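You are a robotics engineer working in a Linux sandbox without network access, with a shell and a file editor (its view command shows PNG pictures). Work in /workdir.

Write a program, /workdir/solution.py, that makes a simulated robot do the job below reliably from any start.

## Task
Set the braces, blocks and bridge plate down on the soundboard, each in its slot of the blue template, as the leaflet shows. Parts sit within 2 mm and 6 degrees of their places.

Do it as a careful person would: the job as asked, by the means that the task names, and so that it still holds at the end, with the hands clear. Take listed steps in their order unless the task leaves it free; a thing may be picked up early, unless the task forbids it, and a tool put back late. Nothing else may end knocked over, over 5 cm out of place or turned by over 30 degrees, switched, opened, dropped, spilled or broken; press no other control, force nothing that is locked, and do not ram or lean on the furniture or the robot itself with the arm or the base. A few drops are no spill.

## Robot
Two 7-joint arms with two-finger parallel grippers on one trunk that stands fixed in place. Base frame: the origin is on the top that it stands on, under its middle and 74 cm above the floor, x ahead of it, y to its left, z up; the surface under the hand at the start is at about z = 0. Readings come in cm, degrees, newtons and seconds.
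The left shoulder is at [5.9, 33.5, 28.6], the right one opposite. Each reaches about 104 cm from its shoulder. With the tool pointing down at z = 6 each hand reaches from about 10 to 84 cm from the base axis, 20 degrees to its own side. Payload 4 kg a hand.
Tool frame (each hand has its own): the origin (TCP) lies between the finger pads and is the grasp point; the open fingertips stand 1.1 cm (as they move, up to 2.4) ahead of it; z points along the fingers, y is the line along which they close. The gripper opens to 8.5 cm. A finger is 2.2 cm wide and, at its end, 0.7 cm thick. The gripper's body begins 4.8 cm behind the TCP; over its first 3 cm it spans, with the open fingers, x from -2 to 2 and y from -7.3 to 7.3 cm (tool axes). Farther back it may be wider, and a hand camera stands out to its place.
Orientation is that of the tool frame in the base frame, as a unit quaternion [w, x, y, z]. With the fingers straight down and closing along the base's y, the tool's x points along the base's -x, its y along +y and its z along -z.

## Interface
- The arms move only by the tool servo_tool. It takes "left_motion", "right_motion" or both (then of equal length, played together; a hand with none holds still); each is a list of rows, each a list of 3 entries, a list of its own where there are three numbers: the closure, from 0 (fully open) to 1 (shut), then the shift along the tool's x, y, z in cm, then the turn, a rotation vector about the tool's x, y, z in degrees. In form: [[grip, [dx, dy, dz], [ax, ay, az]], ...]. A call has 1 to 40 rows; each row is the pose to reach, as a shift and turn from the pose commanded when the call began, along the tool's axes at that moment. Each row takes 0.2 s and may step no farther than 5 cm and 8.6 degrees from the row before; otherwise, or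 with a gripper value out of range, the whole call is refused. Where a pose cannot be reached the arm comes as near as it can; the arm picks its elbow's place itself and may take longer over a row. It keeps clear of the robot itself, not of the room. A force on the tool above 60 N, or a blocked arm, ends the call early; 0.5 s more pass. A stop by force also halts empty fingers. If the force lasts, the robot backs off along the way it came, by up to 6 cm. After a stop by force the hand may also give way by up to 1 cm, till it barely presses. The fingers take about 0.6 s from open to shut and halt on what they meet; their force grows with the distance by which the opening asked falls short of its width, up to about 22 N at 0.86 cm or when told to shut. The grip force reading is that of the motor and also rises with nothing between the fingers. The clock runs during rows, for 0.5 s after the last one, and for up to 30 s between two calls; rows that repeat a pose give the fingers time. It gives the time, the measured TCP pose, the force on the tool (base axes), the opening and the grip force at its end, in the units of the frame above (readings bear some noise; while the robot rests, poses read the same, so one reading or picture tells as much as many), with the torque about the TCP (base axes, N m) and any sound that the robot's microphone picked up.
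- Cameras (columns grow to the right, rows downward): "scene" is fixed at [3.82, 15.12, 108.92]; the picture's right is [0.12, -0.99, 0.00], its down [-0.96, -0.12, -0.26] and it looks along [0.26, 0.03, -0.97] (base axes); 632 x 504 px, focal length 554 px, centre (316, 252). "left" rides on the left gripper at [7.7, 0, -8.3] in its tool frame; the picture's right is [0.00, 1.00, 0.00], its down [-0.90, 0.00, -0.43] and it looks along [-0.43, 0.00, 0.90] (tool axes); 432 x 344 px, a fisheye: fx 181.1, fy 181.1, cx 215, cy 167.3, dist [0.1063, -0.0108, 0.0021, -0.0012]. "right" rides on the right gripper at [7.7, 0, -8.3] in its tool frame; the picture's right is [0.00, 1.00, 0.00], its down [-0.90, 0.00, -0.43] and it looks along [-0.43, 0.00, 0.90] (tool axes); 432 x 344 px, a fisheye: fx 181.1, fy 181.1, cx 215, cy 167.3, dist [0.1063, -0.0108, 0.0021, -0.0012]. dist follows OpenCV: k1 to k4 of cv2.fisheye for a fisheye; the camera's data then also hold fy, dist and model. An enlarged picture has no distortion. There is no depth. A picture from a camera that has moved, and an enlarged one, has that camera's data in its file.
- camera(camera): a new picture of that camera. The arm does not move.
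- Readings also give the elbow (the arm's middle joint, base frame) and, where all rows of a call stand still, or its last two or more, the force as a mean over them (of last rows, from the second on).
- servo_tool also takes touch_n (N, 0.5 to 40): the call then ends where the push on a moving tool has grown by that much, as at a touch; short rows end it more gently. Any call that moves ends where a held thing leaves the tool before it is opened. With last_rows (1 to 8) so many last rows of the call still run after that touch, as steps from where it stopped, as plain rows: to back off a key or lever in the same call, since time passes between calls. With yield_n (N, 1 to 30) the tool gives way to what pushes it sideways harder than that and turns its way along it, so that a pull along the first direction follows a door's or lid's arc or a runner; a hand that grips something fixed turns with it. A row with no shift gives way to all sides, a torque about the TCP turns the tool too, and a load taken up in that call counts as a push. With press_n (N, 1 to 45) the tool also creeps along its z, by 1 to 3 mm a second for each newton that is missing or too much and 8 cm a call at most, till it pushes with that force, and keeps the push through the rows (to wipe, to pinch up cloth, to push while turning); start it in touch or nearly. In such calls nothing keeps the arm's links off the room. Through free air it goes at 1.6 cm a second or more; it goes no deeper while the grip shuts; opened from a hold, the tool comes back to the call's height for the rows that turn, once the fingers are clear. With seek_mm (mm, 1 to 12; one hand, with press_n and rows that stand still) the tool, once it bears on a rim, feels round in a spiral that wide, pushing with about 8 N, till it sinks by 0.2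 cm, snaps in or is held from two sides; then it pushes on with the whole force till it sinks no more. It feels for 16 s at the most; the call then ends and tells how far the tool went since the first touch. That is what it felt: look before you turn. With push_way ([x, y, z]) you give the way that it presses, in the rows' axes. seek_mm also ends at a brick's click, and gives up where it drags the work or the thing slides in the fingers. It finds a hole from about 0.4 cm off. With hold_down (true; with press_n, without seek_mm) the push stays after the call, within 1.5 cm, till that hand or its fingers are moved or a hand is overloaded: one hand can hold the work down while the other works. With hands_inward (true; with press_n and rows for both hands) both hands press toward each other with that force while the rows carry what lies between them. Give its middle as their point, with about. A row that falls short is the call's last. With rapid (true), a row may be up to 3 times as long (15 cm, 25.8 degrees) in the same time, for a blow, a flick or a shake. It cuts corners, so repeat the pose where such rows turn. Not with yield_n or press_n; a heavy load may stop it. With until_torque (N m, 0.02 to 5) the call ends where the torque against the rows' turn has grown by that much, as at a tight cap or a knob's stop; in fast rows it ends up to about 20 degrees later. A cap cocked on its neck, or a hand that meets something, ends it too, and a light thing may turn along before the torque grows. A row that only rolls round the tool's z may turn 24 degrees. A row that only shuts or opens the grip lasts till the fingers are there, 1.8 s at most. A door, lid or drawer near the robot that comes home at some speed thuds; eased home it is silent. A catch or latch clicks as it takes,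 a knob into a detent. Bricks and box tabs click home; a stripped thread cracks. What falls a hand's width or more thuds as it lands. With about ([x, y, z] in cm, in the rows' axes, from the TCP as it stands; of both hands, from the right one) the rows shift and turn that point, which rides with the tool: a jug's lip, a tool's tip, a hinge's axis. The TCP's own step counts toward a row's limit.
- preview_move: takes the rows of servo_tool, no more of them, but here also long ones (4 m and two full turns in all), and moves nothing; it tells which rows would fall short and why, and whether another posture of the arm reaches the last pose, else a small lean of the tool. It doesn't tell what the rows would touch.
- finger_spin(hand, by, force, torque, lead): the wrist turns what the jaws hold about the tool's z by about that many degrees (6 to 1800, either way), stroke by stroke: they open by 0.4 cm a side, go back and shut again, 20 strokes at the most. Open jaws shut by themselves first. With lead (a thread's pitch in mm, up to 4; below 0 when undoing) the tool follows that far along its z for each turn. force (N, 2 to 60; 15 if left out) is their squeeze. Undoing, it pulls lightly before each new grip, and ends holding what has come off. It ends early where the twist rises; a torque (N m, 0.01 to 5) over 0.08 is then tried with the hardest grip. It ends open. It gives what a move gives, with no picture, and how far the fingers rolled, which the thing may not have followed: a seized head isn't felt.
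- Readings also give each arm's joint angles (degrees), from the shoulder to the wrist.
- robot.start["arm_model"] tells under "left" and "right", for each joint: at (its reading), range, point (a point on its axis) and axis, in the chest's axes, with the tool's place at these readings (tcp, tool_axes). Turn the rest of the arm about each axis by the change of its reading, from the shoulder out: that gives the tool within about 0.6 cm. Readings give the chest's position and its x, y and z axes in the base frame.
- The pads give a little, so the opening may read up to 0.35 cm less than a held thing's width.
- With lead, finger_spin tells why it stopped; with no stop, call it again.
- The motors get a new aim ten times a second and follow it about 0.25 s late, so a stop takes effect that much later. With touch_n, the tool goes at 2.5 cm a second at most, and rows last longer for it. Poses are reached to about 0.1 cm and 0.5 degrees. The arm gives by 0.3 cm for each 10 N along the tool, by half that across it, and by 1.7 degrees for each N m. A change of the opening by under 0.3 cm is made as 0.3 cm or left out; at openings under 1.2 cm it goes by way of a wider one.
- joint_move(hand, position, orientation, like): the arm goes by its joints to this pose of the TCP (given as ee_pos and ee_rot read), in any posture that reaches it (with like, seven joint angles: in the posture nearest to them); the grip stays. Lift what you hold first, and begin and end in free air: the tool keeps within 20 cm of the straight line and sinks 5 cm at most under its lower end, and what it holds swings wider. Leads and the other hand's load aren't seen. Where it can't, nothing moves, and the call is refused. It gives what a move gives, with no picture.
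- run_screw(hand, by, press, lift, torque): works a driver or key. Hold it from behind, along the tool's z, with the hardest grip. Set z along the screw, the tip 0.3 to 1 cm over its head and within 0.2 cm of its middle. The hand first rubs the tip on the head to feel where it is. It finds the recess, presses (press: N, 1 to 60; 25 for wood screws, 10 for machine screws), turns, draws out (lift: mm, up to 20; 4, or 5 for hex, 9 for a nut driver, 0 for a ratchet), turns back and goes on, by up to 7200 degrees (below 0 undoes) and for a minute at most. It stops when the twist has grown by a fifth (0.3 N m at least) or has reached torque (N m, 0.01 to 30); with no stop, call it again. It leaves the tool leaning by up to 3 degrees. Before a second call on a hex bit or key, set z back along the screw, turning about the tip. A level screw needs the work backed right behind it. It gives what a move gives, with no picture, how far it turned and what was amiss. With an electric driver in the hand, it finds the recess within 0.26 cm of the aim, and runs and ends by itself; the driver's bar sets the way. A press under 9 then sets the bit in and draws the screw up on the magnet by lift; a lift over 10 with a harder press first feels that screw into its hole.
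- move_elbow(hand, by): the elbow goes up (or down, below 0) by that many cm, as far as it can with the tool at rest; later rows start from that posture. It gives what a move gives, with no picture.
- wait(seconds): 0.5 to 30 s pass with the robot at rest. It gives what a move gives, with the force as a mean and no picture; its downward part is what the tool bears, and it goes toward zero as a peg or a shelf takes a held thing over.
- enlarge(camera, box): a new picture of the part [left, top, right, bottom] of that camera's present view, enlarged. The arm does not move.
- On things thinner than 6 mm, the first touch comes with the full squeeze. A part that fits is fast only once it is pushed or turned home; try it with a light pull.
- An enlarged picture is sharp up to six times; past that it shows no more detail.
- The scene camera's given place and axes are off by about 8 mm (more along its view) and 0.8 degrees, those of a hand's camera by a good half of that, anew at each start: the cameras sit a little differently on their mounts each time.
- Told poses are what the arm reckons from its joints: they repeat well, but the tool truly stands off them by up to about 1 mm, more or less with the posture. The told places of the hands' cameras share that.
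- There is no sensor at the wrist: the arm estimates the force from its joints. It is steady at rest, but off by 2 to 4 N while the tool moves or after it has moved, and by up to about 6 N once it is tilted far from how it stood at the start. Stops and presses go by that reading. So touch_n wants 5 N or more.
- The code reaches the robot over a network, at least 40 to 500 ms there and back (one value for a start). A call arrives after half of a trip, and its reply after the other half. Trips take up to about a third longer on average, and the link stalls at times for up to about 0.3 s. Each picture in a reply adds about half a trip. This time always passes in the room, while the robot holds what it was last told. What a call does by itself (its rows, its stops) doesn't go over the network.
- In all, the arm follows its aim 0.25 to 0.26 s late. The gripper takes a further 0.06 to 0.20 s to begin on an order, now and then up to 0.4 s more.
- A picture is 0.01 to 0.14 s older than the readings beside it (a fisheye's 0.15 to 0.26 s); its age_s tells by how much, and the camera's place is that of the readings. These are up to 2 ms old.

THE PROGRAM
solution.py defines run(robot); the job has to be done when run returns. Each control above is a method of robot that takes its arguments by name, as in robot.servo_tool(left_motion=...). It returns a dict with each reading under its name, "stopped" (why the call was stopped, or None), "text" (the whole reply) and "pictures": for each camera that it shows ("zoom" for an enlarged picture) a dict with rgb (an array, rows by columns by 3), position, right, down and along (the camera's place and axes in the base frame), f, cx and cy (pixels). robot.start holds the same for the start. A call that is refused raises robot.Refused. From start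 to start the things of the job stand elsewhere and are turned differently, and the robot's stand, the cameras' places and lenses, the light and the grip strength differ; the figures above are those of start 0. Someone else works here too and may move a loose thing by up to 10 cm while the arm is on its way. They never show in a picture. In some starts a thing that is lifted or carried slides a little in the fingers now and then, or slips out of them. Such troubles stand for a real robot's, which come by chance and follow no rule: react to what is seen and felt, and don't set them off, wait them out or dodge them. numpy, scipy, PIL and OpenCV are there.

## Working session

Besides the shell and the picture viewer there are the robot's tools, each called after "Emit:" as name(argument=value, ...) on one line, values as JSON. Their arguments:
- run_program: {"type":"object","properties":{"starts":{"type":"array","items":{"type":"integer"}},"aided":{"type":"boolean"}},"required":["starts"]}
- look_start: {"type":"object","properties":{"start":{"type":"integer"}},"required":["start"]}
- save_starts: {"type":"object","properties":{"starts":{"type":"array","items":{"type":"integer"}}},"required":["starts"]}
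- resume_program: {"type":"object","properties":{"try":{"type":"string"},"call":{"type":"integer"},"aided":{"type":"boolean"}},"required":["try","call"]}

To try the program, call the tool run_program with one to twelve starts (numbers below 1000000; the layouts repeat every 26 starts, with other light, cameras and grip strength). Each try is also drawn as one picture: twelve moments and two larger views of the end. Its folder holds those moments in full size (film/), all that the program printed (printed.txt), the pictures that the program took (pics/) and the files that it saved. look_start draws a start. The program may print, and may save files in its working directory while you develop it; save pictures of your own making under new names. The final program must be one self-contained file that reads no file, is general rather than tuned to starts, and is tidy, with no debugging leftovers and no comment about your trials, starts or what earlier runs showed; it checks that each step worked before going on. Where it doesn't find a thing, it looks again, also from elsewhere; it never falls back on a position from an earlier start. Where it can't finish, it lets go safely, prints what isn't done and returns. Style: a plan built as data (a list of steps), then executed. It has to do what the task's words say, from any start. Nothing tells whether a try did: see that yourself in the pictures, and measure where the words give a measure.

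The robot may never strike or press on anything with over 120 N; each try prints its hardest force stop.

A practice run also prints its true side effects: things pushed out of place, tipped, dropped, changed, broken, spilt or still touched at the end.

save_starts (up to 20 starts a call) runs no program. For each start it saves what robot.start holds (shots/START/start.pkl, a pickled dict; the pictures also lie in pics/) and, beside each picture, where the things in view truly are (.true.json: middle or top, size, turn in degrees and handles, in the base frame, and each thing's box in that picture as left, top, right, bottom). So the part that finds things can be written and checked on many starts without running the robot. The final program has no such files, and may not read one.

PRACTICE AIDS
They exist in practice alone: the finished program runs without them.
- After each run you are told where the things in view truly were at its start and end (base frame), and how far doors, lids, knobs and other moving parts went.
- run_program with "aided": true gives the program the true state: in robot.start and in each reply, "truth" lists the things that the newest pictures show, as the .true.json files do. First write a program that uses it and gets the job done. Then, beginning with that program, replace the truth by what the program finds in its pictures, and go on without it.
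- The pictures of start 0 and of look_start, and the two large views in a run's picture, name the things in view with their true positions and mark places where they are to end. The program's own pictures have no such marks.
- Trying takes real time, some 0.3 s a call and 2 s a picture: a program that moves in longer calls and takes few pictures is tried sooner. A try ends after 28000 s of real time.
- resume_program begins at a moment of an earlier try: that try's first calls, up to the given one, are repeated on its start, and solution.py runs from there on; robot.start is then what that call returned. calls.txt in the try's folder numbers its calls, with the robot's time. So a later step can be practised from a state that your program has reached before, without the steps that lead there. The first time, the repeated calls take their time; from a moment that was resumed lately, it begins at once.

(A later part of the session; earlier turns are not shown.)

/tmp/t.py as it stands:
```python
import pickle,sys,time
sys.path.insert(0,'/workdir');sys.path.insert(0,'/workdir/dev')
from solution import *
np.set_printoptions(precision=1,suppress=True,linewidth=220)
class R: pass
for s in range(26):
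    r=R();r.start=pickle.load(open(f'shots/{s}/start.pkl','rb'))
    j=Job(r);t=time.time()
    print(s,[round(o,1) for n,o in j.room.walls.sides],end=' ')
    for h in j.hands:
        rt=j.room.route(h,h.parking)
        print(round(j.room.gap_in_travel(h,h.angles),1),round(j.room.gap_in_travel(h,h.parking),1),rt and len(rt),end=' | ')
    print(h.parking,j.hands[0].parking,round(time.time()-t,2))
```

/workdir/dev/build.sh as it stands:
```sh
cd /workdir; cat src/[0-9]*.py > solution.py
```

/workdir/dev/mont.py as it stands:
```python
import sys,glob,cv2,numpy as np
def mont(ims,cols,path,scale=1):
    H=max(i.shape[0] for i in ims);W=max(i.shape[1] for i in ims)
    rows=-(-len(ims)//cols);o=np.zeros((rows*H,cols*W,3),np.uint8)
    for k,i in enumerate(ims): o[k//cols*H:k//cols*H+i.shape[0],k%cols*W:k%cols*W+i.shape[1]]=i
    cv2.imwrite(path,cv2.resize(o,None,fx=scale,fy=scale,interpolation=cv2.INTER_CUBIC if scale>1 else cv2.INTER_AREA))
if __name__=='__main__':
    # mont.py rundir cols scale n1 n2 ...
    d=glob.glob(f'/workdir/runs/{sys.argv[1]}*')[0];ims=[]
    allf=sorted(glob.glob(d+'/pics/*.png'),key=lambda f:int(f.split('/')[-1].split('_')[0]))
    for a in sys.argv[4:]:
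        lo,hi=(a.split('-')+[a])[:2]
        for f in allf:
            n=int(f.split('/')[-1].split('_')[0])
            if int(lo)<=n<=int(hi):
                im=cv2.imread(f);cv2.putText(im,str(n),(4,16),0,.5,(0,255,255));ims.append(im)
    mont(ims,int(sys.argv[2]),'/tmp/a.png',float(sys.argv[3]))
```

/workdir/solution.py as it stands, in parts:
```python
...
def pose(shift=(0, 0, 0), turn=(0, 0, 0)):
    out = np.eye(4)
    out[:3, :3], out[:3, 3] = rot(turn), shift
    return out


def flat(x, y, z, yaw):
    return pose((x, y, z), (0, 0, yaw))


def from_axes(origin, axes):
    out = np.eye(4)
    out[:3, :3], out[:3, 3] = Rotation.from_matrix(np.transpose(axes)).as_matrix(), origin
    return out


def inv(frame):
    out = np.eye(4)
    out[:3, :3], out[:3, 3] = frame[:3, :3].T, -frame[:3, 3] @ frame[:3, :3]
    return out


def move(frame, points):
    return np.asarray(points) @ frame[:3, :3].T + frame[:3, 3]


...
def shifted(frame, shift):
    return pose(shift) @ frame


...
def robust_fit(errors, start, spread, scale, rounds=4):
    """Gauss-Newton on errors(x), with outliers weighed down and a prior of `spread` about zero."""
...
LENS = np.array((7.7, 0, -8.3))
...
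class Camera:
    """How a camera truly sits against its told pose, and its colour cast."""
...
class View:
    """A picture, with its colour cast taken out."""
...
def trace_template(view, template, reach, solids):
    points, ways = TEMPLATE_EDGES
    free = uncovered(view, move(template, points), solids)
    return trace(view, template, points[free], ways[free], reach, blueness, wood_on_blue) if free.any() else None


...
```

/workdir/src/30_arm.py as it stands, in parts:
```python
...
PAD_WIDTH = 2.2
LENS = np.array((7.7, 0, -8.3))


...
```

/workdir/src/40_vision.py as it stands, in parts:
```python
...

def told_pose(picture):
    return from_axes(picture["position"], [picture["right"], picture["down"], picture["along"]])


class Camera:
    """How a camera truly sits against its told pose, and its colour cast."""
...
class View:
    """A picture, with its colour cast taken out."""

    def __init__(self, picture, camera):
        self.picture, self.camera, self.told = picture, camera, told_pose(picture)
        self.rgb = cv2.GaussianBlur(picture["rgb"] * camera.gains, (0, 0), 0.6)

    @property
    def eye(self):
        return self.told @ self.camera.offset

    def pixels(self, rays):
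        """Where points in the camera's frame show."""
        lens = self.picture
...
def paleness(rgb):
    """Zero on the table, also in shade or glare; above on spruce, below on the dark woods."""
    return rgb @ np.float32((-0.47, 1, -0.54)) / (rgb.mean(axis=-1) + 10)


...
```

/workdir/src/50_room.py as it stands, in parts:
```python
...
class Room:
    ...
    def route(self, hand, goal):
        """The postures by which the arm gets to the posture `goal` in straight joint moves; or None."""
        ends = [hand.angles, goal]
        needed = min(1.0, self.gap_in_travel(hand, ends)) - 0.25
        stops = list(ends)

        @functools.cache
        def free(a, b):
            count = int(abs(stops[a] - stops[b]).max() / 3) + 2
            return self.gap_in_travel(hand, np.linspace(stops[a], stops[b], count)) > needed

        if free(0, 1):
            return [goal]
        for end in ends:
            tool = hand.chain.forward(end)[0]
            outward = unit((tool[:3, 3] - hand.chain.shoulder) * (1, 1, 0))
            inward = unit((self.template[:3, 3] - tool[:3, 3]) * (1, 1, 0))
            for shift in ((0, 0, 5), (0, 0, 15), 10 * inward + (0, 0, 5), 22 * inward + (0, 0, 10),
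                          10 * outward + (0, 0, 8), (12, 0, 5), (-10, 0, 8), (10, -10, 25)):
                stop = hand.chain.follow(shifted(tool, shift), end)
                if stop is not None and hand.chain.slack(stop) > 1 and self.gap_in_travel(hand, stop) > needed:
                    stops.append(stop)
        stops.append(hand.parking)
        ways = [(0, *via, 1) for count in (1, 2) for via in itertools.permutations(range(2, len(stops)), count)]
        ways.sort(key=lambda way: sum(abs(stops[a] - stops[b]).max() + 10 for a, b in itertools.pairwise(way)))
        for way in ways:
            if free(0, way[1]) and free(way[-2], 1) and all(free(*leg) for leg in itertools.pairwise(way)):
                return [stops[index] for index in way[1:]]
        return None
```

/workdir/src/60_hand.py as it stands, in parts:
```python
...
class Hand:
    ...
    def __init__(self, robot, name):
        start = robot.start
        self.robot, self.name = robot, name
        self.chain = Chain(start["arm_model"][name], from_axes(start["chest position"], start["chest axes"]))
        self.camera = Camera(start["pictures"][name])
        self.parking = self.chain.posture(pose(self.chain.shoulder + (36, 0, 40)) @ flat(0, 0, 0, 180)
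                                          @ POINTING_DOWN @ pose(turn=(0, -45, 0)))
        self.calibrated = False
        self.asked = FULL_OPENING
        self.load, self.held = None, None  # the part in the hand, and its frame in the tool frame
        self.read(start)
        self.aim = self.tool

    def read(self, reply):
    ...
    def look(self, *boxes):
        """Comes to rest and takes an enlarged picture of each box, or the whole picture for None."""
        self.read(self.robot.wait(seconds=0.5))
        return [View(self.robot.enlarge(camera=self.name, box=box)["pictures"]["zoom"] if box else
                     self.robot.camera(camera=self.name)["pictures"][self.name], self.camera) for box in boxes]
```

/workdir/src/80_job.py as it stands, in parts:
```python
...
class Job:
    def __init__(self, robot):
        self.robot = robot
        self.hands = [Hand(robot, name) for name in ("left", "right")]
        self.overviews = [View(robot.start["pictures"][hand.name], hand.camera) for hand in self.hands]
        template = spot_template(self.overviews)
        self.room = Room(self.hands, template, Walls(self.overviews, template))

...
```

```bash
cd /workdir; python3 - <<'E'
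s=open('src/60_hand.py').read()
a=s.index("        self.parking = ");b=s.index("        self.calibrated")
s=s[:a]+s[b:]
open('src/60_hand.py','w').write(s)
s=open('src/30_arm.py').read()
s=s.replace("LENS = np.array((7.7, 0, -8.3))","LENS = np.array((7.7, 0, -8.3))\nPARKING = np.array((0, -10, 0, 60, 0, 85, 0.0))  # high over its own foot, out of the other arm's way")
open('src/30_arm.py','w').write(s)
E
sed -i 's/hand\.parking/PARKING/g' src/*.py; sed -i 's/h\.parking,j.hands\[0\].parking/h.chain.forward(PARKING)[0][:3,3]/; s/h\.parking/PARKING/g' /tmp/t.py; sed -i '/L.parking/d' dev/survey_run.py; sh dev/build.sh; wc -l src/*; python3 /tmp/t.py
```

```text
  118 src/10_geometry.py
  131 src/20_model.py
  133 src/30_arm.py
  185 src/40_vision.py
  112 src/50_room.py
   81 src/60_hand.py
   61 src/80_job.py
  821 total
0 [np.float64(75.0), np.float64(55.0), np.float64(53.0)] 1.1 8.2 1 | 8.2 8.2 1 | [ 44.7 -32.9  68.4] 0.03
1 [np.float64(75.0), np.float64(44.0), np.float64(73.0)] 0.0 2.7 2 | 8.2 8.2 1 | [ 44.7 -32.9  68.3] 0.06
2 [np.float64(59.5), np.float64(79.5), np.float64(46.0)] 3.6 8.2 1 | 8.2 4.7 1 | [ 44.7 -32.9  68.3] 0.01
3 [np.float64(75.0), np.float64(44.5), np.float64(53.5)] 2.5 3.2 1 | 4.0 8.2 1 | [ 44.7 -32.9  68.3] 0.01
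4 [np.float64(74.0), np.float64(84.5), np.float64(41.0)] 8.2 8.2 1 | 8.1 -0.3 1 | [ 44.7 -32.8  68.3] 0.01
5 [np.float64(74.0), np.float64(45.5), np.float64(75.0)] 0.3 4.2 1 | 8.1 8.2 1 | [ 44.7 -32.8  68.3] 0.01
6 [np.float64(73.5), np.float64(44.0), np.float64(75.0)] -1.3 2.7 2 | 3.3 8.2 1 | [ 44.6 -32.9  68.3] 0.05
7 [np.float64(75.0), np.float64(45.0), np.float64(75.0)] 4.9 3.7 2 | 8.2 8.2 1 | [ 44.6 -32.9  68.3] 0.05
8 [np.float64(73.5), np.float64(54.5), np.float64(70.5)] 0.6 8.2 1 | 8.2 8.2 1 | [ 44.7 -32.9  68.3] 0.01
9 [np.float64(75.0), np.float64(44.0), np.float64(75.0)] 1.4 2.7 1 | 3.9 8.3 1 | [ 44.7 -32.8  68.3] 0.02
10 [np.float64(74.0), np.float64(44.5), np.float64(75.0)] -0.7 3.2 2 | 8.2 8.2 1 | [ 44.7 -32.8  68.3] 0.06
11 [np.float64(73.5), np.float64(44.5), np.float64(62.5)] 2.2 3.2 2 | 6.1 8.2 1 | [ 44.7 -32.8  68.3] 0.05
12 [np.float64(75.0), np.float64(44.0), np.float64(75.0)] 1.1 2.7 2 | 8.2 8.2 1 | [ 44.7 -32.9  68.4] 0.05
13 [np.float64(74.0), np.float64(44.5), np.float64(57.0)] 1.1 3.2 2 | 8.2 8.2 1 | [ 44.7 -32.9  68.3] 0.05
14 [np.float64(73.5), np.float64(54.0), np.float64(70.0)] -0.4 8.2 1 | 8.2 8.2 1 | [ 44.7 -32.8  68.4] 0.01
15 [np.float64(74.5), np.float64(54.5), np.float64(71.0)] 0.4 8.2 1 | 8.2 8.2 1 | [ 44.7 -32.9  68.3] 0.02
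16 [np.float64(73.5), np.float64(43.5), np.float64(55.0)] 2.5 2.2 2 | 8.2 8.2 1 | [ 44.7 -32.9  68.3] 0.06
17 [np.float64(74.5), np.float64(54.5), np.float64(55.0)] 3.2 8.2 1 | 3.2 8.2 1 | [ 44.7 -32.9  68.3] 0.02
18 [np.float64(74.0), np.float64(44.0), np.float64(75.0)] 0.7 2.7 2 | 8.2 8.2 1 | [ 44.7 -32.9  68.3] 0.05
19 [np.float64(74.0), np.float64(44.5), np.float64(63.0)] 2.7 3.1 1 | 8.2 8.2 1 | [ 44.7 -32.8  68.4] 0.02
20 [np.float64(74.0), np.float64(43.5), np.float64(75.0)] -0.1 2.2 2 | 8.2 8.2 1 | [ 44.7 -32.9  68.3] 0.06
21 [np.float64(74.0), np.float64(55.0), np.float64(50.5)] 5.8 8.2 1 | 8.2 8.2 1 | [ 44.7 -32.9  68.3] 0.02
22 [np.float64(75.5), np.float64(44.5), np.float64(75.0)] 2.0 3.2 2 | 8.2 8.2 1 | [ 44.7 -32.9  68.3] 0.05
23 [np.float64(74.0), np.float64(54.0), np.float64(70.5)] 0.2 8.2 1 | 8.2 8.2 1 | [ 44.6 -32.9  68.3] 0.02
24 [np.float64(74.5), np.float64(45.0), np.float64(58.5)] 3.9 3.7 1 | 5.7 8.2 1 | [ 44.6 -32.9  68.4] 0.01
25 [np.float64(74.5), np.float64(45.5), np.float64(67.5)] 1.8 4.2 2 | 8.2 8.2 1 | [ 44.7 -32.9  68.4] 0.06
```

```bash
cd /workdir; sed -i 's/np.array((0, -10, 0, 60, 0, 85, 0.0))/np.array((0, -20, 0, 75, 0, 90, 0.0))/' src/30_arm.py; sh dev/build.sh; python3 /tmp/t.py | head -5; cat dev/survey_run.py >> solution.py
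```

```text
0 [np.float64(75.0), np.float64(55.0), np.float64(53.0)] 1.1 8.2 1 | 8.2 8.2 1 | [ 35.1 -32.9  60.8] 0.03
1 [np.float64(75.0), np.float64(44.0), np.float64(73.0)] 0.0 2.7 None | 8.2 8.2 1 | [ 35.1 -32.9  60.8] 0.24
2 [np.float64(59.5), np.float64(79.5), np.float64(46.0)] 3.6 8.2 1 | 8.2 4.7 1 | [ 35.1 -32.9  60.8] 0.01
3 [np.float64(75.0), np.float64(44.5), np.float64(53.5)] 2.5 3.2 1 | 4.0 8.2 1 | [ 35.1 -32.9  60.8] 0.01
4 [np.float64(74.0), np.float64(84.5), np.float64(41.0)] 8.2 8.2 1 | 8.1 -0.3 2 | [ 35.1 -32.8  60.8] 0.08
```

Emit:
run_program(starts=[0,2,3], aided=true)

```text
start 0: the program crashed; ended at 102 s after 51 calls; force stops 0; side effects: none; picture: runs/010_start0/film.png
truly, at the start (base frame, cm): wide cross brace middle [54.9, 50.4, 0.8], turned -176.0 degrees; slim cross brace middle [47.1, 33.1, 0.8], turned 6.0 degrees; transverse bar middle [41.2, 28.7, 0.9], turned 5.0 degrees; long tone bar middle [36.9, 24.3, 0.7], turned -6.0 degrees; short tone bar middle [7.1, 46.7, 0.7], turned -133.0 degrees; short brace middle [51.7, 9.5, 0.7], turned 95.0 degrees; short brace middle [21.8, 30.3, 0.7], turned -173.0 degrees; short brace middle [25.2, 34.7, 0.7], turned -39.0 degrees; short brace middle [28.7, 46.5, 0.7], turned 26.0 degrees; short brace middle [32.5, 20.7, 0.7], turned 29.0 degrees; short brace middle [27.9, 30.7, 0.7], turned -22.0 degrees; neck block middle [52.8, 41.1, 2.5], turned 39.0 degrees; tail block middle [22.5, 21.7, 2.5], turned -53.0 degrees; bridge plate middle [37.7, 42.0, 1.1], turned -87.0 degrees; leaflet middle [64.6, 7.4, 13.3], turned -90.0 degrees; plate rest middle [37.7, 42.0, 0.4], turned -87.0 degrees
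truly, at the end (base frame, cm): wide cross brace middle [54.9, 50.4, 0.8], turned -176.0 degrees; slim cross brace middle [47.1, 33.1, 0.8], turned 6.0 degrees; transverse bar middle [41.2, 28.7, 0.9], turned 5.0 degrees; long tone bar middle [36.9, 24.3, 0.7], turned -6.0 degrees; short tone bar middle [7.1, 46.7, 0.7], turned -133.0 degrees; short brace middle [51.7, 9.5, 0.7], turned 95.0 degrees; short brace middle [21.8, 30.3, 0.7], turned -173.0 degrees; short brace middle [25.2, 34.7, 0.7], turned -39.0 degrees; short brace middle [28.7, 46.5, 0.7], turned 26.0 degrees; short brace middle [32.5, 20.7, 0.7], turned 29.0 degrees; short brace middle [27.9, 30.7, 0.7], turned -22.0 degrees; neck block middle [52.8, 41.1, 2.5], turned 39.0 degrees; tail block middle [22.5, 21.7, 2.5], turned -53.0 degrees; bridge plate middle [37.7, 42.0, 1.1], turned -87.0 degrees
] [ 7.71 -0.02 -8.25]
  look right [39.76 -8.72 19.5 ] [ 36.2  21.3   0.9 102.   -0.5  56.6 126.8] [ 7.74  0.01 -8.24]
right [ 0.39 -0.35  0.21] [-0.57 -0.34 -0.42] [35.73 -1.19  1.85] -90.16510195421641 [(array([ 1., -0.,  0.]), np.float64(74.86569567518461)), (array([0., 1., 0.]), np.float64(54.68275334422231)), (array([-0., -1., -0.]), np.float64(70.4060563199655))] 13.088737964630127
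  look left [43.17  6.93 19.54] [ 34.3  25.7  -0.8  94.8   0.4  59.3 128.7] [ 7.75  0.08 -8.35]
  look left [41.84  0.85 19.58] [41.2 29.1 -0.7 89.   0.4 62.  71.9] [ 7.67  0.13 -8.34]
  look left [28.72  7.92 19.51] [ 49.8  12.2   2.4 115.6  -0.5  52.1 -22.8] [ 7.56 -0.01 -8.33]
  look left [ 29.57 -13.23  19.54] [  63.6   33.7    1.2   80.8   -0.6   65.6 -128.4] [ 7.7  -0.15 -8.33]
left [-0.15  0.05  0.2 ] [0.26 0.11 0.46] [35.62 -1.19  1.85] -90.0082906351361 [(array([ 1., -0.,  0.]), np.float64(74.4935601199215)), (array([0., 1., 0.]), np.float64(54.01005600681958)), (array([-0., -1., -0.]), np.float64(70.99558594087841))] 11.046833992004395
[43.63 26.81  0.  ] [  20.07   15.5     0.     97.92    0.     66.58 -110.04]
  look left [43.57 19.09 25.71] [  20.9   15.3    1.1   98.1   -0.5   66.5 -109.4] [ 7.72 -0.09 -8.35]
[43.63 42.81  0.  ] [ -3.43  12.45   0.   102.04   0.    65.51 -86.55]
  look left [43.61 35.11 25.67] [ -2.7  12.4   1.  102.2  -0.4  65.4 -85.9] [ 7.71 -0.11 -8.35]
[23.63 42.82  0.  ] [ -7.32 -15.26   0.   128.77   0.    66.49 -82.65]
  look left [23.65 35.12 25.7 ] [ -7.9 -15.3  -0.2 128.8  -0.3  66.5 -82. ] [ 7.73 -0.12 -8.34]
[23.63 26.82  0.  ] [  37.88   -8.09    0.    123.73    0.     64.36 -127.86]
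  look left [23.61 19.11 25.73] [  34.2   -8.1   -3.2  123.6   -0.5   64.5 -127. ] [ 7.72 -0.13 -8.36]
[ 5.63 26.82  0.  ] [ 166.89    4.6     0.    124.75    4.74   70.22 -169.24]
  look left [-10.43  26.85  21.52] [ 156.8    5.   -10.6  124.4    5.2   70.4 -170.2] [ 7.61 -0.02 -8.37]
[ 5.63 42.82  0.  ] [-129.94  -23.7     0.    133.17    0.     70.54  129.96]
Traceback (most recent call last):
  File "solution.py", line 850, in run
    job.travel(L,a);L.look(WIDE_BOX)
    ~~~~~~~~~~^^^^^
  File "solution.py", line 784, in travel
    raise Trouble(f"the {hand.name} arm has no free way")
<run_path>.Trouble: the left arm has no free way

start 2: the program ran to its end; ended at 128 s after 62 calls; force stops 0; side effects: none; picture: runs/010_start2/film.png
truly, at the start (base frame, cm): wide cross brace middle [24.7, 62.0, 0.8], turned 0.0 degrees; slim cross brace middle [-12.8, 44.8, 0.8], turned -90.0 degrees; transverse bar middle [28.0, 54.6, 0.9], turned 9.0 degrees; long tone bar middle [27.9, 59.4, 0.7], turned -3.0 degrees; short tone bar middle [4.2, 65.8, 0.7], turned -3.0 degrees; short brace middle [10.9, 72.8, 0.7], turned 175.0 degrees; short brace middle [34.9, 67.2, 0.7], turned 161.0 degrees; short brace middle [4.3, 48.2, 0.7], turned -175.0 degrees; short brace middle [27.7, 48.6, 0.7], turned -104.0 degrees; short brace middle [0.8, 44.2, 0.7], turned -45.0 degrees; neck block middle [21.7, 48.0, 2.5], turned 43.0 degrees; tail block middle [4.6, 71.4, 2.5], turned 154.0 degrees; bridge plate middle [22.3, 66.9, 1.1], turned -81.0 degrees; base plate middle [28.9, -6.4, 2.2], turned -90.0 degrees; leaflet middle [49.1, -18.2, 13.3], turned -90.0 degrees; bar magnet middle [22.4, -6.4, 1.8], turned -90.0 degrees
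truly, at the end (base frame, cm): wide cross brace middle [24.7, 62.0, 0.8], turned 0.0 degrees; slim cross brace middle [-12.8, 44.8, 0.8], turned -90.0 degrees; transverse bar middle [28.0, 54.6, 0.9], turned 9.0 degrees; long tone bar middle [27.9, 59.4, 0.7], turned -3.0 degrees; short tone bar middle [4.2, 65.8, 0.7], turned -3.0 degrees; short brace middle [10.9, 72.8, 0.7], turned 175.0 degrees; short brace middle [34.9, 67.2, 0.7], turned 161.0 degrees; short brace middle [4.3, 48.2, 0.7], turned -175.0 degrees; short brace middle [27.7, 48.6, 0.7], turned -104.0 degrees; short brace middle [0.8, 44.2, 0.7], turned -45.0 degrees; short brace middle [25.4, 74.6, 0.7], turned 13.0 degrees; neck block middle [21.7, 48.0, 2.5], turned 43.0 degrees; tail block middle [4.6, 71.4, 2.5], turned 154.0 degrees; bridge plate middle [22.3, 66.9, 1.1], turned -81.0 degrees
108. ] [ 7.75 -0.03 -8.26]
  look right [15.67 17.74 19.57] [ 78.1  33.5  -1.4  81.4   0.6  65.3 -68.6] [ 7.73  0.03 -8.24]
  look right [21.71 22.59 19.54] [73.4 41.5 -1.5 66.3  1.1 72.3 26.2] [ 7.65  0.04 -8.21]
  look right [24.8  20.69 19.55] [ 68.7  40.2  -3.4  68.9   2.1  70.8 119.1] [ 7.66 -0.02 -8.24]
right [0.05 0.13 0.32] [-0.36 -0.05 -0.24] [20.76 23.78  1.85] -90.15280643151331 [(array([ 1., -0.,  0.]), np.float64(59.458450326698205)), (array([0., 1., 0.]), np.float64(79.62639844691732)), (array([-0., -1., -0.]), np.float64(68.53842748490459))] 13.011891841888428
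  look left [27.25 33.97 19.56] [  3.   -4.1   5.8 133.7   0.3  50.5 149.7] [ 7.53  0.   -8.36]
  look left [24.68 26.45 19.57] [ 18.5  -6.2  -0.7 135.4   0.2  50.8  77.8] [ 7.61 -0.1  -8.36]
  look left [17.95 30.16 20.96] [  7.   -5.8  -2.8 134.4  -1.3  66.4  -1.9] [ 7.8  -0.08 -8.36]
  look left [16.81 11.14 19.53] [  42.4    1.   -20.8  129.     0.2   49.9 -146.3] [ 7.77  0.13 -8.32]
left [-0.4  -0.03 -0.16] [ 0.22 -0.08  0.02] [20.78 23.96  1.85] -90.07287438329796 [(array([ 1., -0.,  0.]), np.float64(59.48532505046856)), (array([0., 1., 0.]), np.float64(80.06162232395506)), (array([-0., -1., -0.]), np.float64(68.51838710794547))] 14.34715485572815
[28.82 51.95  0.  ] [ -25.8     4.25    0.    111.99   -0.     63.76 -109.2 ]
  look left [34.22 46.5  25.67] [ -24.     4.2    2.1  112.1   -0.3   63.8 -108.5] [ 7.67  0.15 -8.32]
[28.84 67.95  0.  ] [-46.41  16.47   0.    96.54  -0.    66.99 -88.59]
  look left [34.29 62.52 25.69] [-45.6  16.5   1.2  96.5  -0.5  67.1 -88.2] [ 7.67  0.13 -8.35]
[ 8.84 67.97  0.  ] [ -73.45   10.99    0.    103.93   -0.     65.08 -106.54]
  look left [16.53 67.96 25.66] [ -75.6   11.    -2.3  104.     0.2   65.  -106.6] [ 7.55  0.07 -8.37]
[ 8.82 51.97  0.  ] [ -61.37   -9.18    0.    124.56   -0.     64.62 -118.63]
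  look left [16.5  52.   25.71] [ -61.3   -9.1    0.1  124.5    0.    64.7 -118.5] [ 7.54  0.05 -8.36]
[-9.18 52.    0.  ] [-111.87  -11.09    0.    125.98    0.     65.11  -68.13]
  look left [-1.46 52.03 25.66] [-108.2  -11.     2.9  126.     0.6   65.2  -69.1] [ 7.57  0.05 -8.36]
[-9.16 68.    0.  ] [-102.25   10.04    0.    105.13   -0.     64.83  -77.74]
  look left [-1.49 68.03 25.69] [-101.1    9.9    1.2  105.3    0.    64.6  -77.8] [ 7.54  0.03 -8.35]
[-5.21 31.99  0.  ] [-165.49  -16.09    0.    129.25    0.     66.84 -149.51]
  look left [-10.63  37.41  25.63] [-161.7  -16.2    2.8  129.4    0.8   66.8 -150.7] [ 7.71 -0.11 -8.38]

start 3: the program crashed; ended at 94 s after 49 calls; force stops 0; side effects: none; picture: runs/010_start3/film.png
truly, at the start (base frame, cm): wide cross brace middle [35.2, 26.4, 0.8], turned 4.0 degrees; slim cross brace middle [39.7, 23.1, 0.8], turned 0.0 degrees; transverse bar middle [39.5, 17.9, 0.9], turned 0.0 degrees; long tone bar middle [37.3, 12.2, 0.7], turned 17.0 degrees; short tone bar middle [16.6, 39.5, 0.7], turned -30.0 degrees; short brace middle [23.9, 31.8, 0.7], turned -123.0 degrees; short brace middle [56.8, 32.3, 0.7], turned 150.0 degrees; short brace middle [18.2, 11.6, 0.7], turned 155.0 degrees; short brace middle [50.7, 7.7, 0.7], turned 148.0 degrees; short brace middle [33.0, 40.5, 0.7], turned -37.0 degrees; short brace middle [56.2, 36.7, 0.7], turned -104.0 degrees; neck block middle [11.2, 1.7, 2.5], turned 87.0 degrees; tail block middle [5.3, 20.6, 2.5], turned 105.0 degrees; bridge plate middle [40.3, 32.7, 1.1], turned -94.0 degrees; plate rest middle [40.3, 32.7, 0.4], turned -94.0 degrees; leaflet middle [64.1, 2.3, 13.3], turned -90.0 degrees
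truly, at the end (base frame, cm): wide cross brace middle [35.2, 26.4, 0.8], turned 4.0 degrees; slim cross brace middle [39.7, 23.1, 0.8], turned 0.0 degrees; transverse bar middle [39.5, 17.9, 0.9], turned 0.0 degrees; long tone bar middle [37.3, 12.2, 0.7], turned 17.0 degrees; short brace middle [23.9, 31.8, 0.7], turned -123.0 degrees; short brace middle [56.8, 32.3, 0.7], turned 150.0 degrees; short brace middle [18.2, 11.6, 0.7], turned 155.0 degrees; short brace middle [50.7, 7.7, 0.7], turned 148.0 degrees; short brace middle [33.0, 40.5, 0.7], turned -37.0 degrees; neck block middle [11.2, 1.7, 2.5], turned 87.0 degrees; tail block middle [5.3, 20.6, 2.5], turned 105.0 degrees; bridge plate middle [40.3, 32.7, 1.1], turned -94.0 degrees; plate rest middle [40.3, 32.7, 0.4], turned -94.0 degrees; leaflet middle [64.1, 2.3, 13.3], turned -90.0 degrees
 36.2  11.8  -2.6 116.1   0.9  52.3 -68.1] [ 7.65 -0.02 -8.23]
  look right [ 32.17 -11.79  19.56] [ 39.1  12.2   0.1 115.5   0.2  52.5  22.5] [ 7.71 -0.05 -8.24]
  look right [ 39.56 -19.69  19.55] [ 18.2  15.   -3.8 111.6   1.1  53.3 128.6] [ 7.72  0.05 -8.25]
right [-0.09 -0.15 -0.21] [-0.17 -0.39 -0.02] [ 35.72 -11.22   1.85] -90.16947565140595 [(array([ 1., -0.,  0.]), np.float64(74.88875051175647)), (array([0., 1., 0.]), np.float64(44.187634408956804)), (array([-0., -1., -0.]), np.float64(74.90058212697954))] 13.332814693450928
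  look left [43.35 -4.03 19.55] [ 43.   34.6  -2.8  79.3   1.8  66.1 125.1] [ 7.82  0.03 -8.34]
  look left [42.69 -9.6  19.56] [50.  39.3  1.6 70.3 -1.  70.5 72.6] [ 7.74  0.11 -8.35]
  look left [29.16 -1.26 19.55] [ 57.4  21.    2.3 102.6  -1.   56.4 -23.5] [ 7.6   0.03 -8.31]
  look left [ 28.71 -22.77  19.58] [  68.    45.     0.8   59.5   -0.7   75.5 -126.3] [ 7.63 -0.1  -8.33]
left [ 0.16 -0.07  0.13] [ 0.21  0.12 -0.17] [ 35.61 -11.16   1.85] -90.08569590058579 [(array([ 1., -0.,  0.]), np.float64(74.53207368392357)), (array([0., 1., 0.]), np.float64(44.58595154187001)), (array([-0., -1., -0.]), np.float64(74.96626342188875))] 11.68514370918274
[43.66 16.83  0.  ] [  32.19   21.18    0.     89.63    0.     69.2  -122.17]
  look left [43.69  9.13 25.66] [  32.4   21.3    0.2   89.5    0.    69.3 -122.2] [ 7.71 -0.13 -8.35]
[43.68 32.83  0.  ] [  11.59   13.49    0.    100.64    0.     65.88 -101.57]
  look left [43.69 25.11 25.74] [  12.8   13.5    1.4  100.6   -0.3   66.  -101.3] [ 7.71 -0.14 -8.32]
[23.68 32.86  0.  ] [  13.22   -6.08    0.    122.07    0.     64.02 -148.2 ]
  look left [29.11 27.43 25.7 ] [  15.2   -6.2    1.8  122.2    0.2   64.  -148.4] [ 7.78 -0.05 -8.34]
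[23.66 16.86  0.  ] [  53.19    2.05    0.    114.36    0.     63.59 -143.17]
  look left [23.71  9.17 25.72] [  51.3    2.3   -1.9  114.1    0.1   63.9 -143.4] [ 7.71 -0.1  -8.32]
[ 5.66 16.89  0.  ] [ 148.92    9.22    0.    119.15   10.89   69.29 -154.33]
Traceback (most recent call last):
  File "solution.py", line 850, in run
    job.travel(L,a);L.look(WIDE_BOX)
    ~~~~~~~~~~^^^^^
  File "solution.py", line 784, in travel
    raise Trouble(f"the {hand.name} arm has no free way")
<run_path>.Trouble: the left arm has no free way
```

```bash
cd /workdir; sh dev/build.sh; cat > /tmp/t.py <<'E'
import pickle,sys,time
sys.path.insert(0,'/workdir');sys.path.insert(0,'/workdir/dev')
from solution import *
np.set_printoptions(precision=3,suppress=True,linewidth=220)
EYE=from_axes((7.7, 0, -8.27), [(0, 1, 0), (-0.902, 0, -0.431), (-0.431, 0, 0.902)])
for s in (0,2,3):
  D=pickle.load(open(f'runs/010_start{s}/log.pkl','rb'))
  for hn in('left','right'):
    cam=Camera(D['log'][0][1]);cam.offset,cam.gains=D['cams'][hn];T=D['template']
    tr=[];d=[]
    for h,p,tool,o in D['log']:
        if h==hn and p.get('model')!='fisheye':
            v=View(p,cam);e=trace_template(v,T,.5,[])
            if len(e.points)>150:
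                x=robust_fit(lambda x:e.errors(T@pose(x[:3],x[3:]),v.eye),np.zeros(6),[.3]*6,.03)
                e=trace_template(v,T@pose(x[:3],x[3:]),.25,[]);tr.append(e)
                d.append(tool[:3,3]-(v.told@inv(EYE))[:3,3])
    if hn=='left' and s==0: print(np.array(d))
    for lam in(-1,0,1,2):
        def errors(x):
            return np.concatenate([e.errors(pose(own[:3])@T@flat(x[6],x[7],0,x[8])@pose(turn=own[3:]),shifted(e.view.told,lam*dd)@pose(x[:3],x[3:6])) for e,dd,own in zip(tr,d,x[9:].reshape(-1,6))])
        sp=np.r_[[0.4] * 3, [0.5] * 3, 2, 2, 4, ([0.04] * 3 + [0.08] * 3) * len(tr)]
        x=robust_fit(errors,np.zeros(len(sp)),sp,.02,8)
        print(s,hn,len(tr),lam,x[:9],np.sqrt((x[9:].reshape(-1,6)**2).mean(0)),np.median(abs(errors(x))).round(4))
E
python3 /tmp/t.py; python3 dev/mont.py 010_start0 4 1 30-60
```

```text
[[ 0.079 -0.044 -0.073]
 [ 0.109 -0.054 -0.043]
 [ 0.123 -0.052 -0.054]
 [ 0.132 -0.056 -0.065]
 [ 0.095 -0.026 -0.082]
 [ 0.13  -0.011 -0.098]]
0 left 6 -1 [-0.131  0.005  0.252  0.293  0.097  0.419 -0.03  -0.113  0.049] [0.018 0.036 0.02  0.078 0.111 0.03 ] 0.0082
0 left 6 0 [-0.139  0.044  0.196  0.279  0.104  0.403  0.014 -0.     0.066] [0.009 0.024 0.013 0.076 0.111 0.029] 0.0082
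0 left 6 1 [-0.146  0.085  0.142  0.269  0.112  0.385  0.058  0.112  0.084] [0.01  0.014 0.021 0.076 0.111 0.028] 0.0082
0 left 6 2 [-0.153  0.129  0.089  0.267  0.12   0.368  0.102  0.224  0.1  ] [0.021 0.013 0.034 0.076 0.12  0.024] 0.0082
0 right 4 -1 [ 0.394 -0.334  0.172 -0.565 -0.407 -0.3   -0.012  0.08  -0.296] [0.007 0.009 0.036 0.057 0.048 0.015] 0.0072
0 right 4 0 [ 0.385 -0.345  0.21  -0.566 -0.341 -0.425  0.005  0.102 -0.155] [0.003 0.006 0.019 0.056 0.048 0.015] 0.0073
0 right 4 1 [ 0.377 -0.356  0.247 -0.568 -0.275 -0.55   0.021  0.124 -0.014] [0.01  0.008 0.015 0.056 0.048 0.015] 0.0073
0 right 4 2 [ 0.369 -0.367  0.285 -0.569 -0.21  -0.675  0.038  0.146  0.127] [0.018 0.012 0.03  0.056 0.049 0.015] 0.0073
2 left 7 -1 [-0.389 -0.11  -0.131  0.181  0.027 -0.038 -0.016  0.138  0.112] [0.058 0.068 0.028 0.081 0.121 0.02 ] 0.0088
2 left 7 0 [-0.377 -0.073 -0.19   0.175  0.012 -0.017  0.059 -0.003  0.085] [0.052 0.067 0.016 0.08  0.122 0.018] 0.0088
2 left 7 1 [-0.365 -0.035 -0.249  0.172 -0.004  0.003  0.133 -0.145  0.058] [0.048 0.067 0.027 0.079 0.123 0.017] 0.0088
2 left 7 2 [-0.355  0.002 -0.308  0.167 -0.016  0.026  0.208 -0.286  0.033] [0.046 0.067 0.047 0.078 0.127 0.017] 0.0088
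2 right 4 -1 [ 0.057  0.157  0.275 -0.36  -0.069 -0.217  0.195  0.034 -0.111] [0.017 0.026 0.033 0.039 0.034 0.015] 0.0063
2 right 4 0 [ 0.051  0.133  0.319 -0.358 -0.051 -0.239  0.182 -0.024 -0.084] [0.014 0.02  0.015 0.041 0.035 0.015] 0.0063
2 right 4 1 [ 0.044  0.108  0.363 -0.356 -0.034 -0.261  0.168 -0.081 -0.056] [0.014 0.015 0.013 0.042 0.036 0.015] 0.0063
2 right 4 2 [ 0.038  0.084  0.408 -0.354 -0.017 -0.283  0.155 -0.139 -0.029] [0.016 0.013 0.03  0.044 0.037 0.016] 0.0063
3 left 6 -1 [ 0.176 -0.074  0.179  0.274  0.13  -0.235 -0.007 -0.102  0.109] [0.028 0.017 0.038 0.083 0.116 0.066] 0.0093
3 left 6 0 [ 0.169 -0.047  0.127  0.274  0.122 -0.23   0.012  0.     0.103] [0.02  0.016 0.028 0.083 0.115 0.068] 0.0093
3 left 6 1 [ 0.164 -0.022  0.072  0.269  0.115 -0.235  0.03   0.102  0.1  ] [0.017 0.021 0.034 0.083 0.112 0.061] 0.0093
3 left 6 2 [ 0.159  0.006  0.021  0.271  0.107 -0.241  0.047  0.205  0.098] [0.015 0.027 0.046 0.086 0.113 0.057] 0.0093
3 right 4 -1 [-0.077 -0.13  -0.25  -0.162 -0.395 -0.019  0.024  0.106 -0.089] [0.023 0.018 0.015 0.083 0.044 0.01 ] 0.0073
3 right 4 0 [-0.088 -0.15  -0.21  -0.159 -0.39  -0.023  0.063  0.112 -0.083] [0.008 0.008 0.005 0.084 0.043 0.01 ] 0.0073
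3 right 4 1 [-0.099 -0.169 -0.171 -0.156 -0.385 -0.027  0.101  0.118 -0.078] [0.008 0.008 0.014 0.084 0.042 0.01 ] 0.0073
3 right 4 2 [-0.11  -0.188 -0.131 -0.153 -0.38  -0.031  0.14   0.124 -0.072] [0.023 0.018 0.028 0.085 0.042 0.01 ] 0.0073
```

View /workdir/runs/010_start3/film.png

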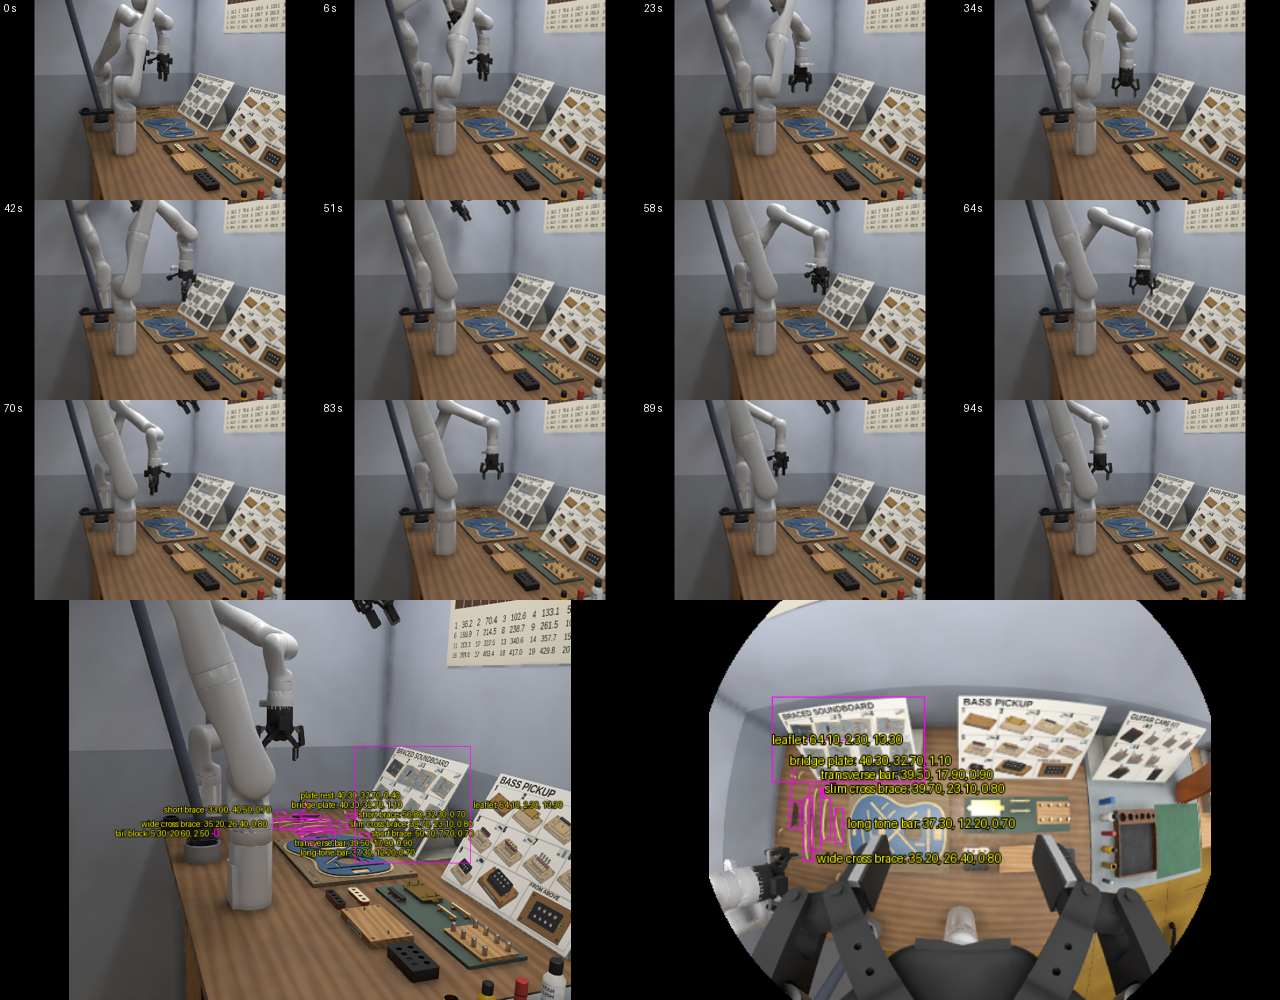

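```bash
cd /workdir; python3 - <<'E'
s=open('src/40_vision.py').read()
s=s.replace('''def told_pose(picture):
    return from_axes(picture["position"], [picture["right"], picture["down"], picture["along"]])


''','')
s=s.replace('''    """A picture, with its colour cast taken out."""

    def __init__(self, picture, camera):
        self.picture, self.camera, self.told = picture, camera, told_pose(picture)
''','''    """A hand's picture, with its colour cast taken out."""

    def __init__(self, picture, camera, tool):
        self.picture, self.camera, self.tool = picture, camera, tool
        self.told = from_axes(move(tool, LENS), [picture["right"], picture["down"], picture["along"]])
''')
open('src/40_vision.py','w').write(s)
s=open('src/60_hand.py').read()
s=s.replace('''["pictures"][self.name], self.camera) for box in boxes]''','''["pictures"][self.name], self.camera, self.tool)
                for box in boxes]''')
open('src/60_hand.py','w').write(s)
s=open('src/80_job.py').read()
s=s.replace("hand.camera) for hand in self.hands]","hand.camera, hand.tool) for hand in self.hands]")
open('src/80_job.py','w').write(s)
E
sh dev/build.sh
cat > /tmp/t.py <<'E'
import pickle,sys,time
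sys.path.insert(0,'/workdir');sys.path.insert(0,'/workdir/dev')
from solution import *
from mont import mont
ims=[]
for s,ks in ((0,(0,3)),(2,(0,2)),(3,(1,3))):
  D=pickle.load(open(f'runs/010_start{s}/log.pkl','rb'))
  for k in ks:
    h,p,tool,o=D['log'][D['n']+k]
    cam=Camera(p);cam.offset,cam.gains=D['cams'][h];v=View(p,cam,tool)
    ims.append(v.rgb.clip(0,255).astype('u1')[...,::-1])
    q=paleness(cv2.GaussianBlur(v.rgb,(0,0),.7))
    ims.append(cv2.applyColorMap((128+q*1200).clip(0,255).astype('u1'),cv2.COLORMAP_TURBO))
print(p['f'],p['cx'],p['cy'])
mont(ims,4,'/tmp/a.png',1.1)
E
python3 /tmp/t.py
```

```text
248.5 215.8 351.4
```

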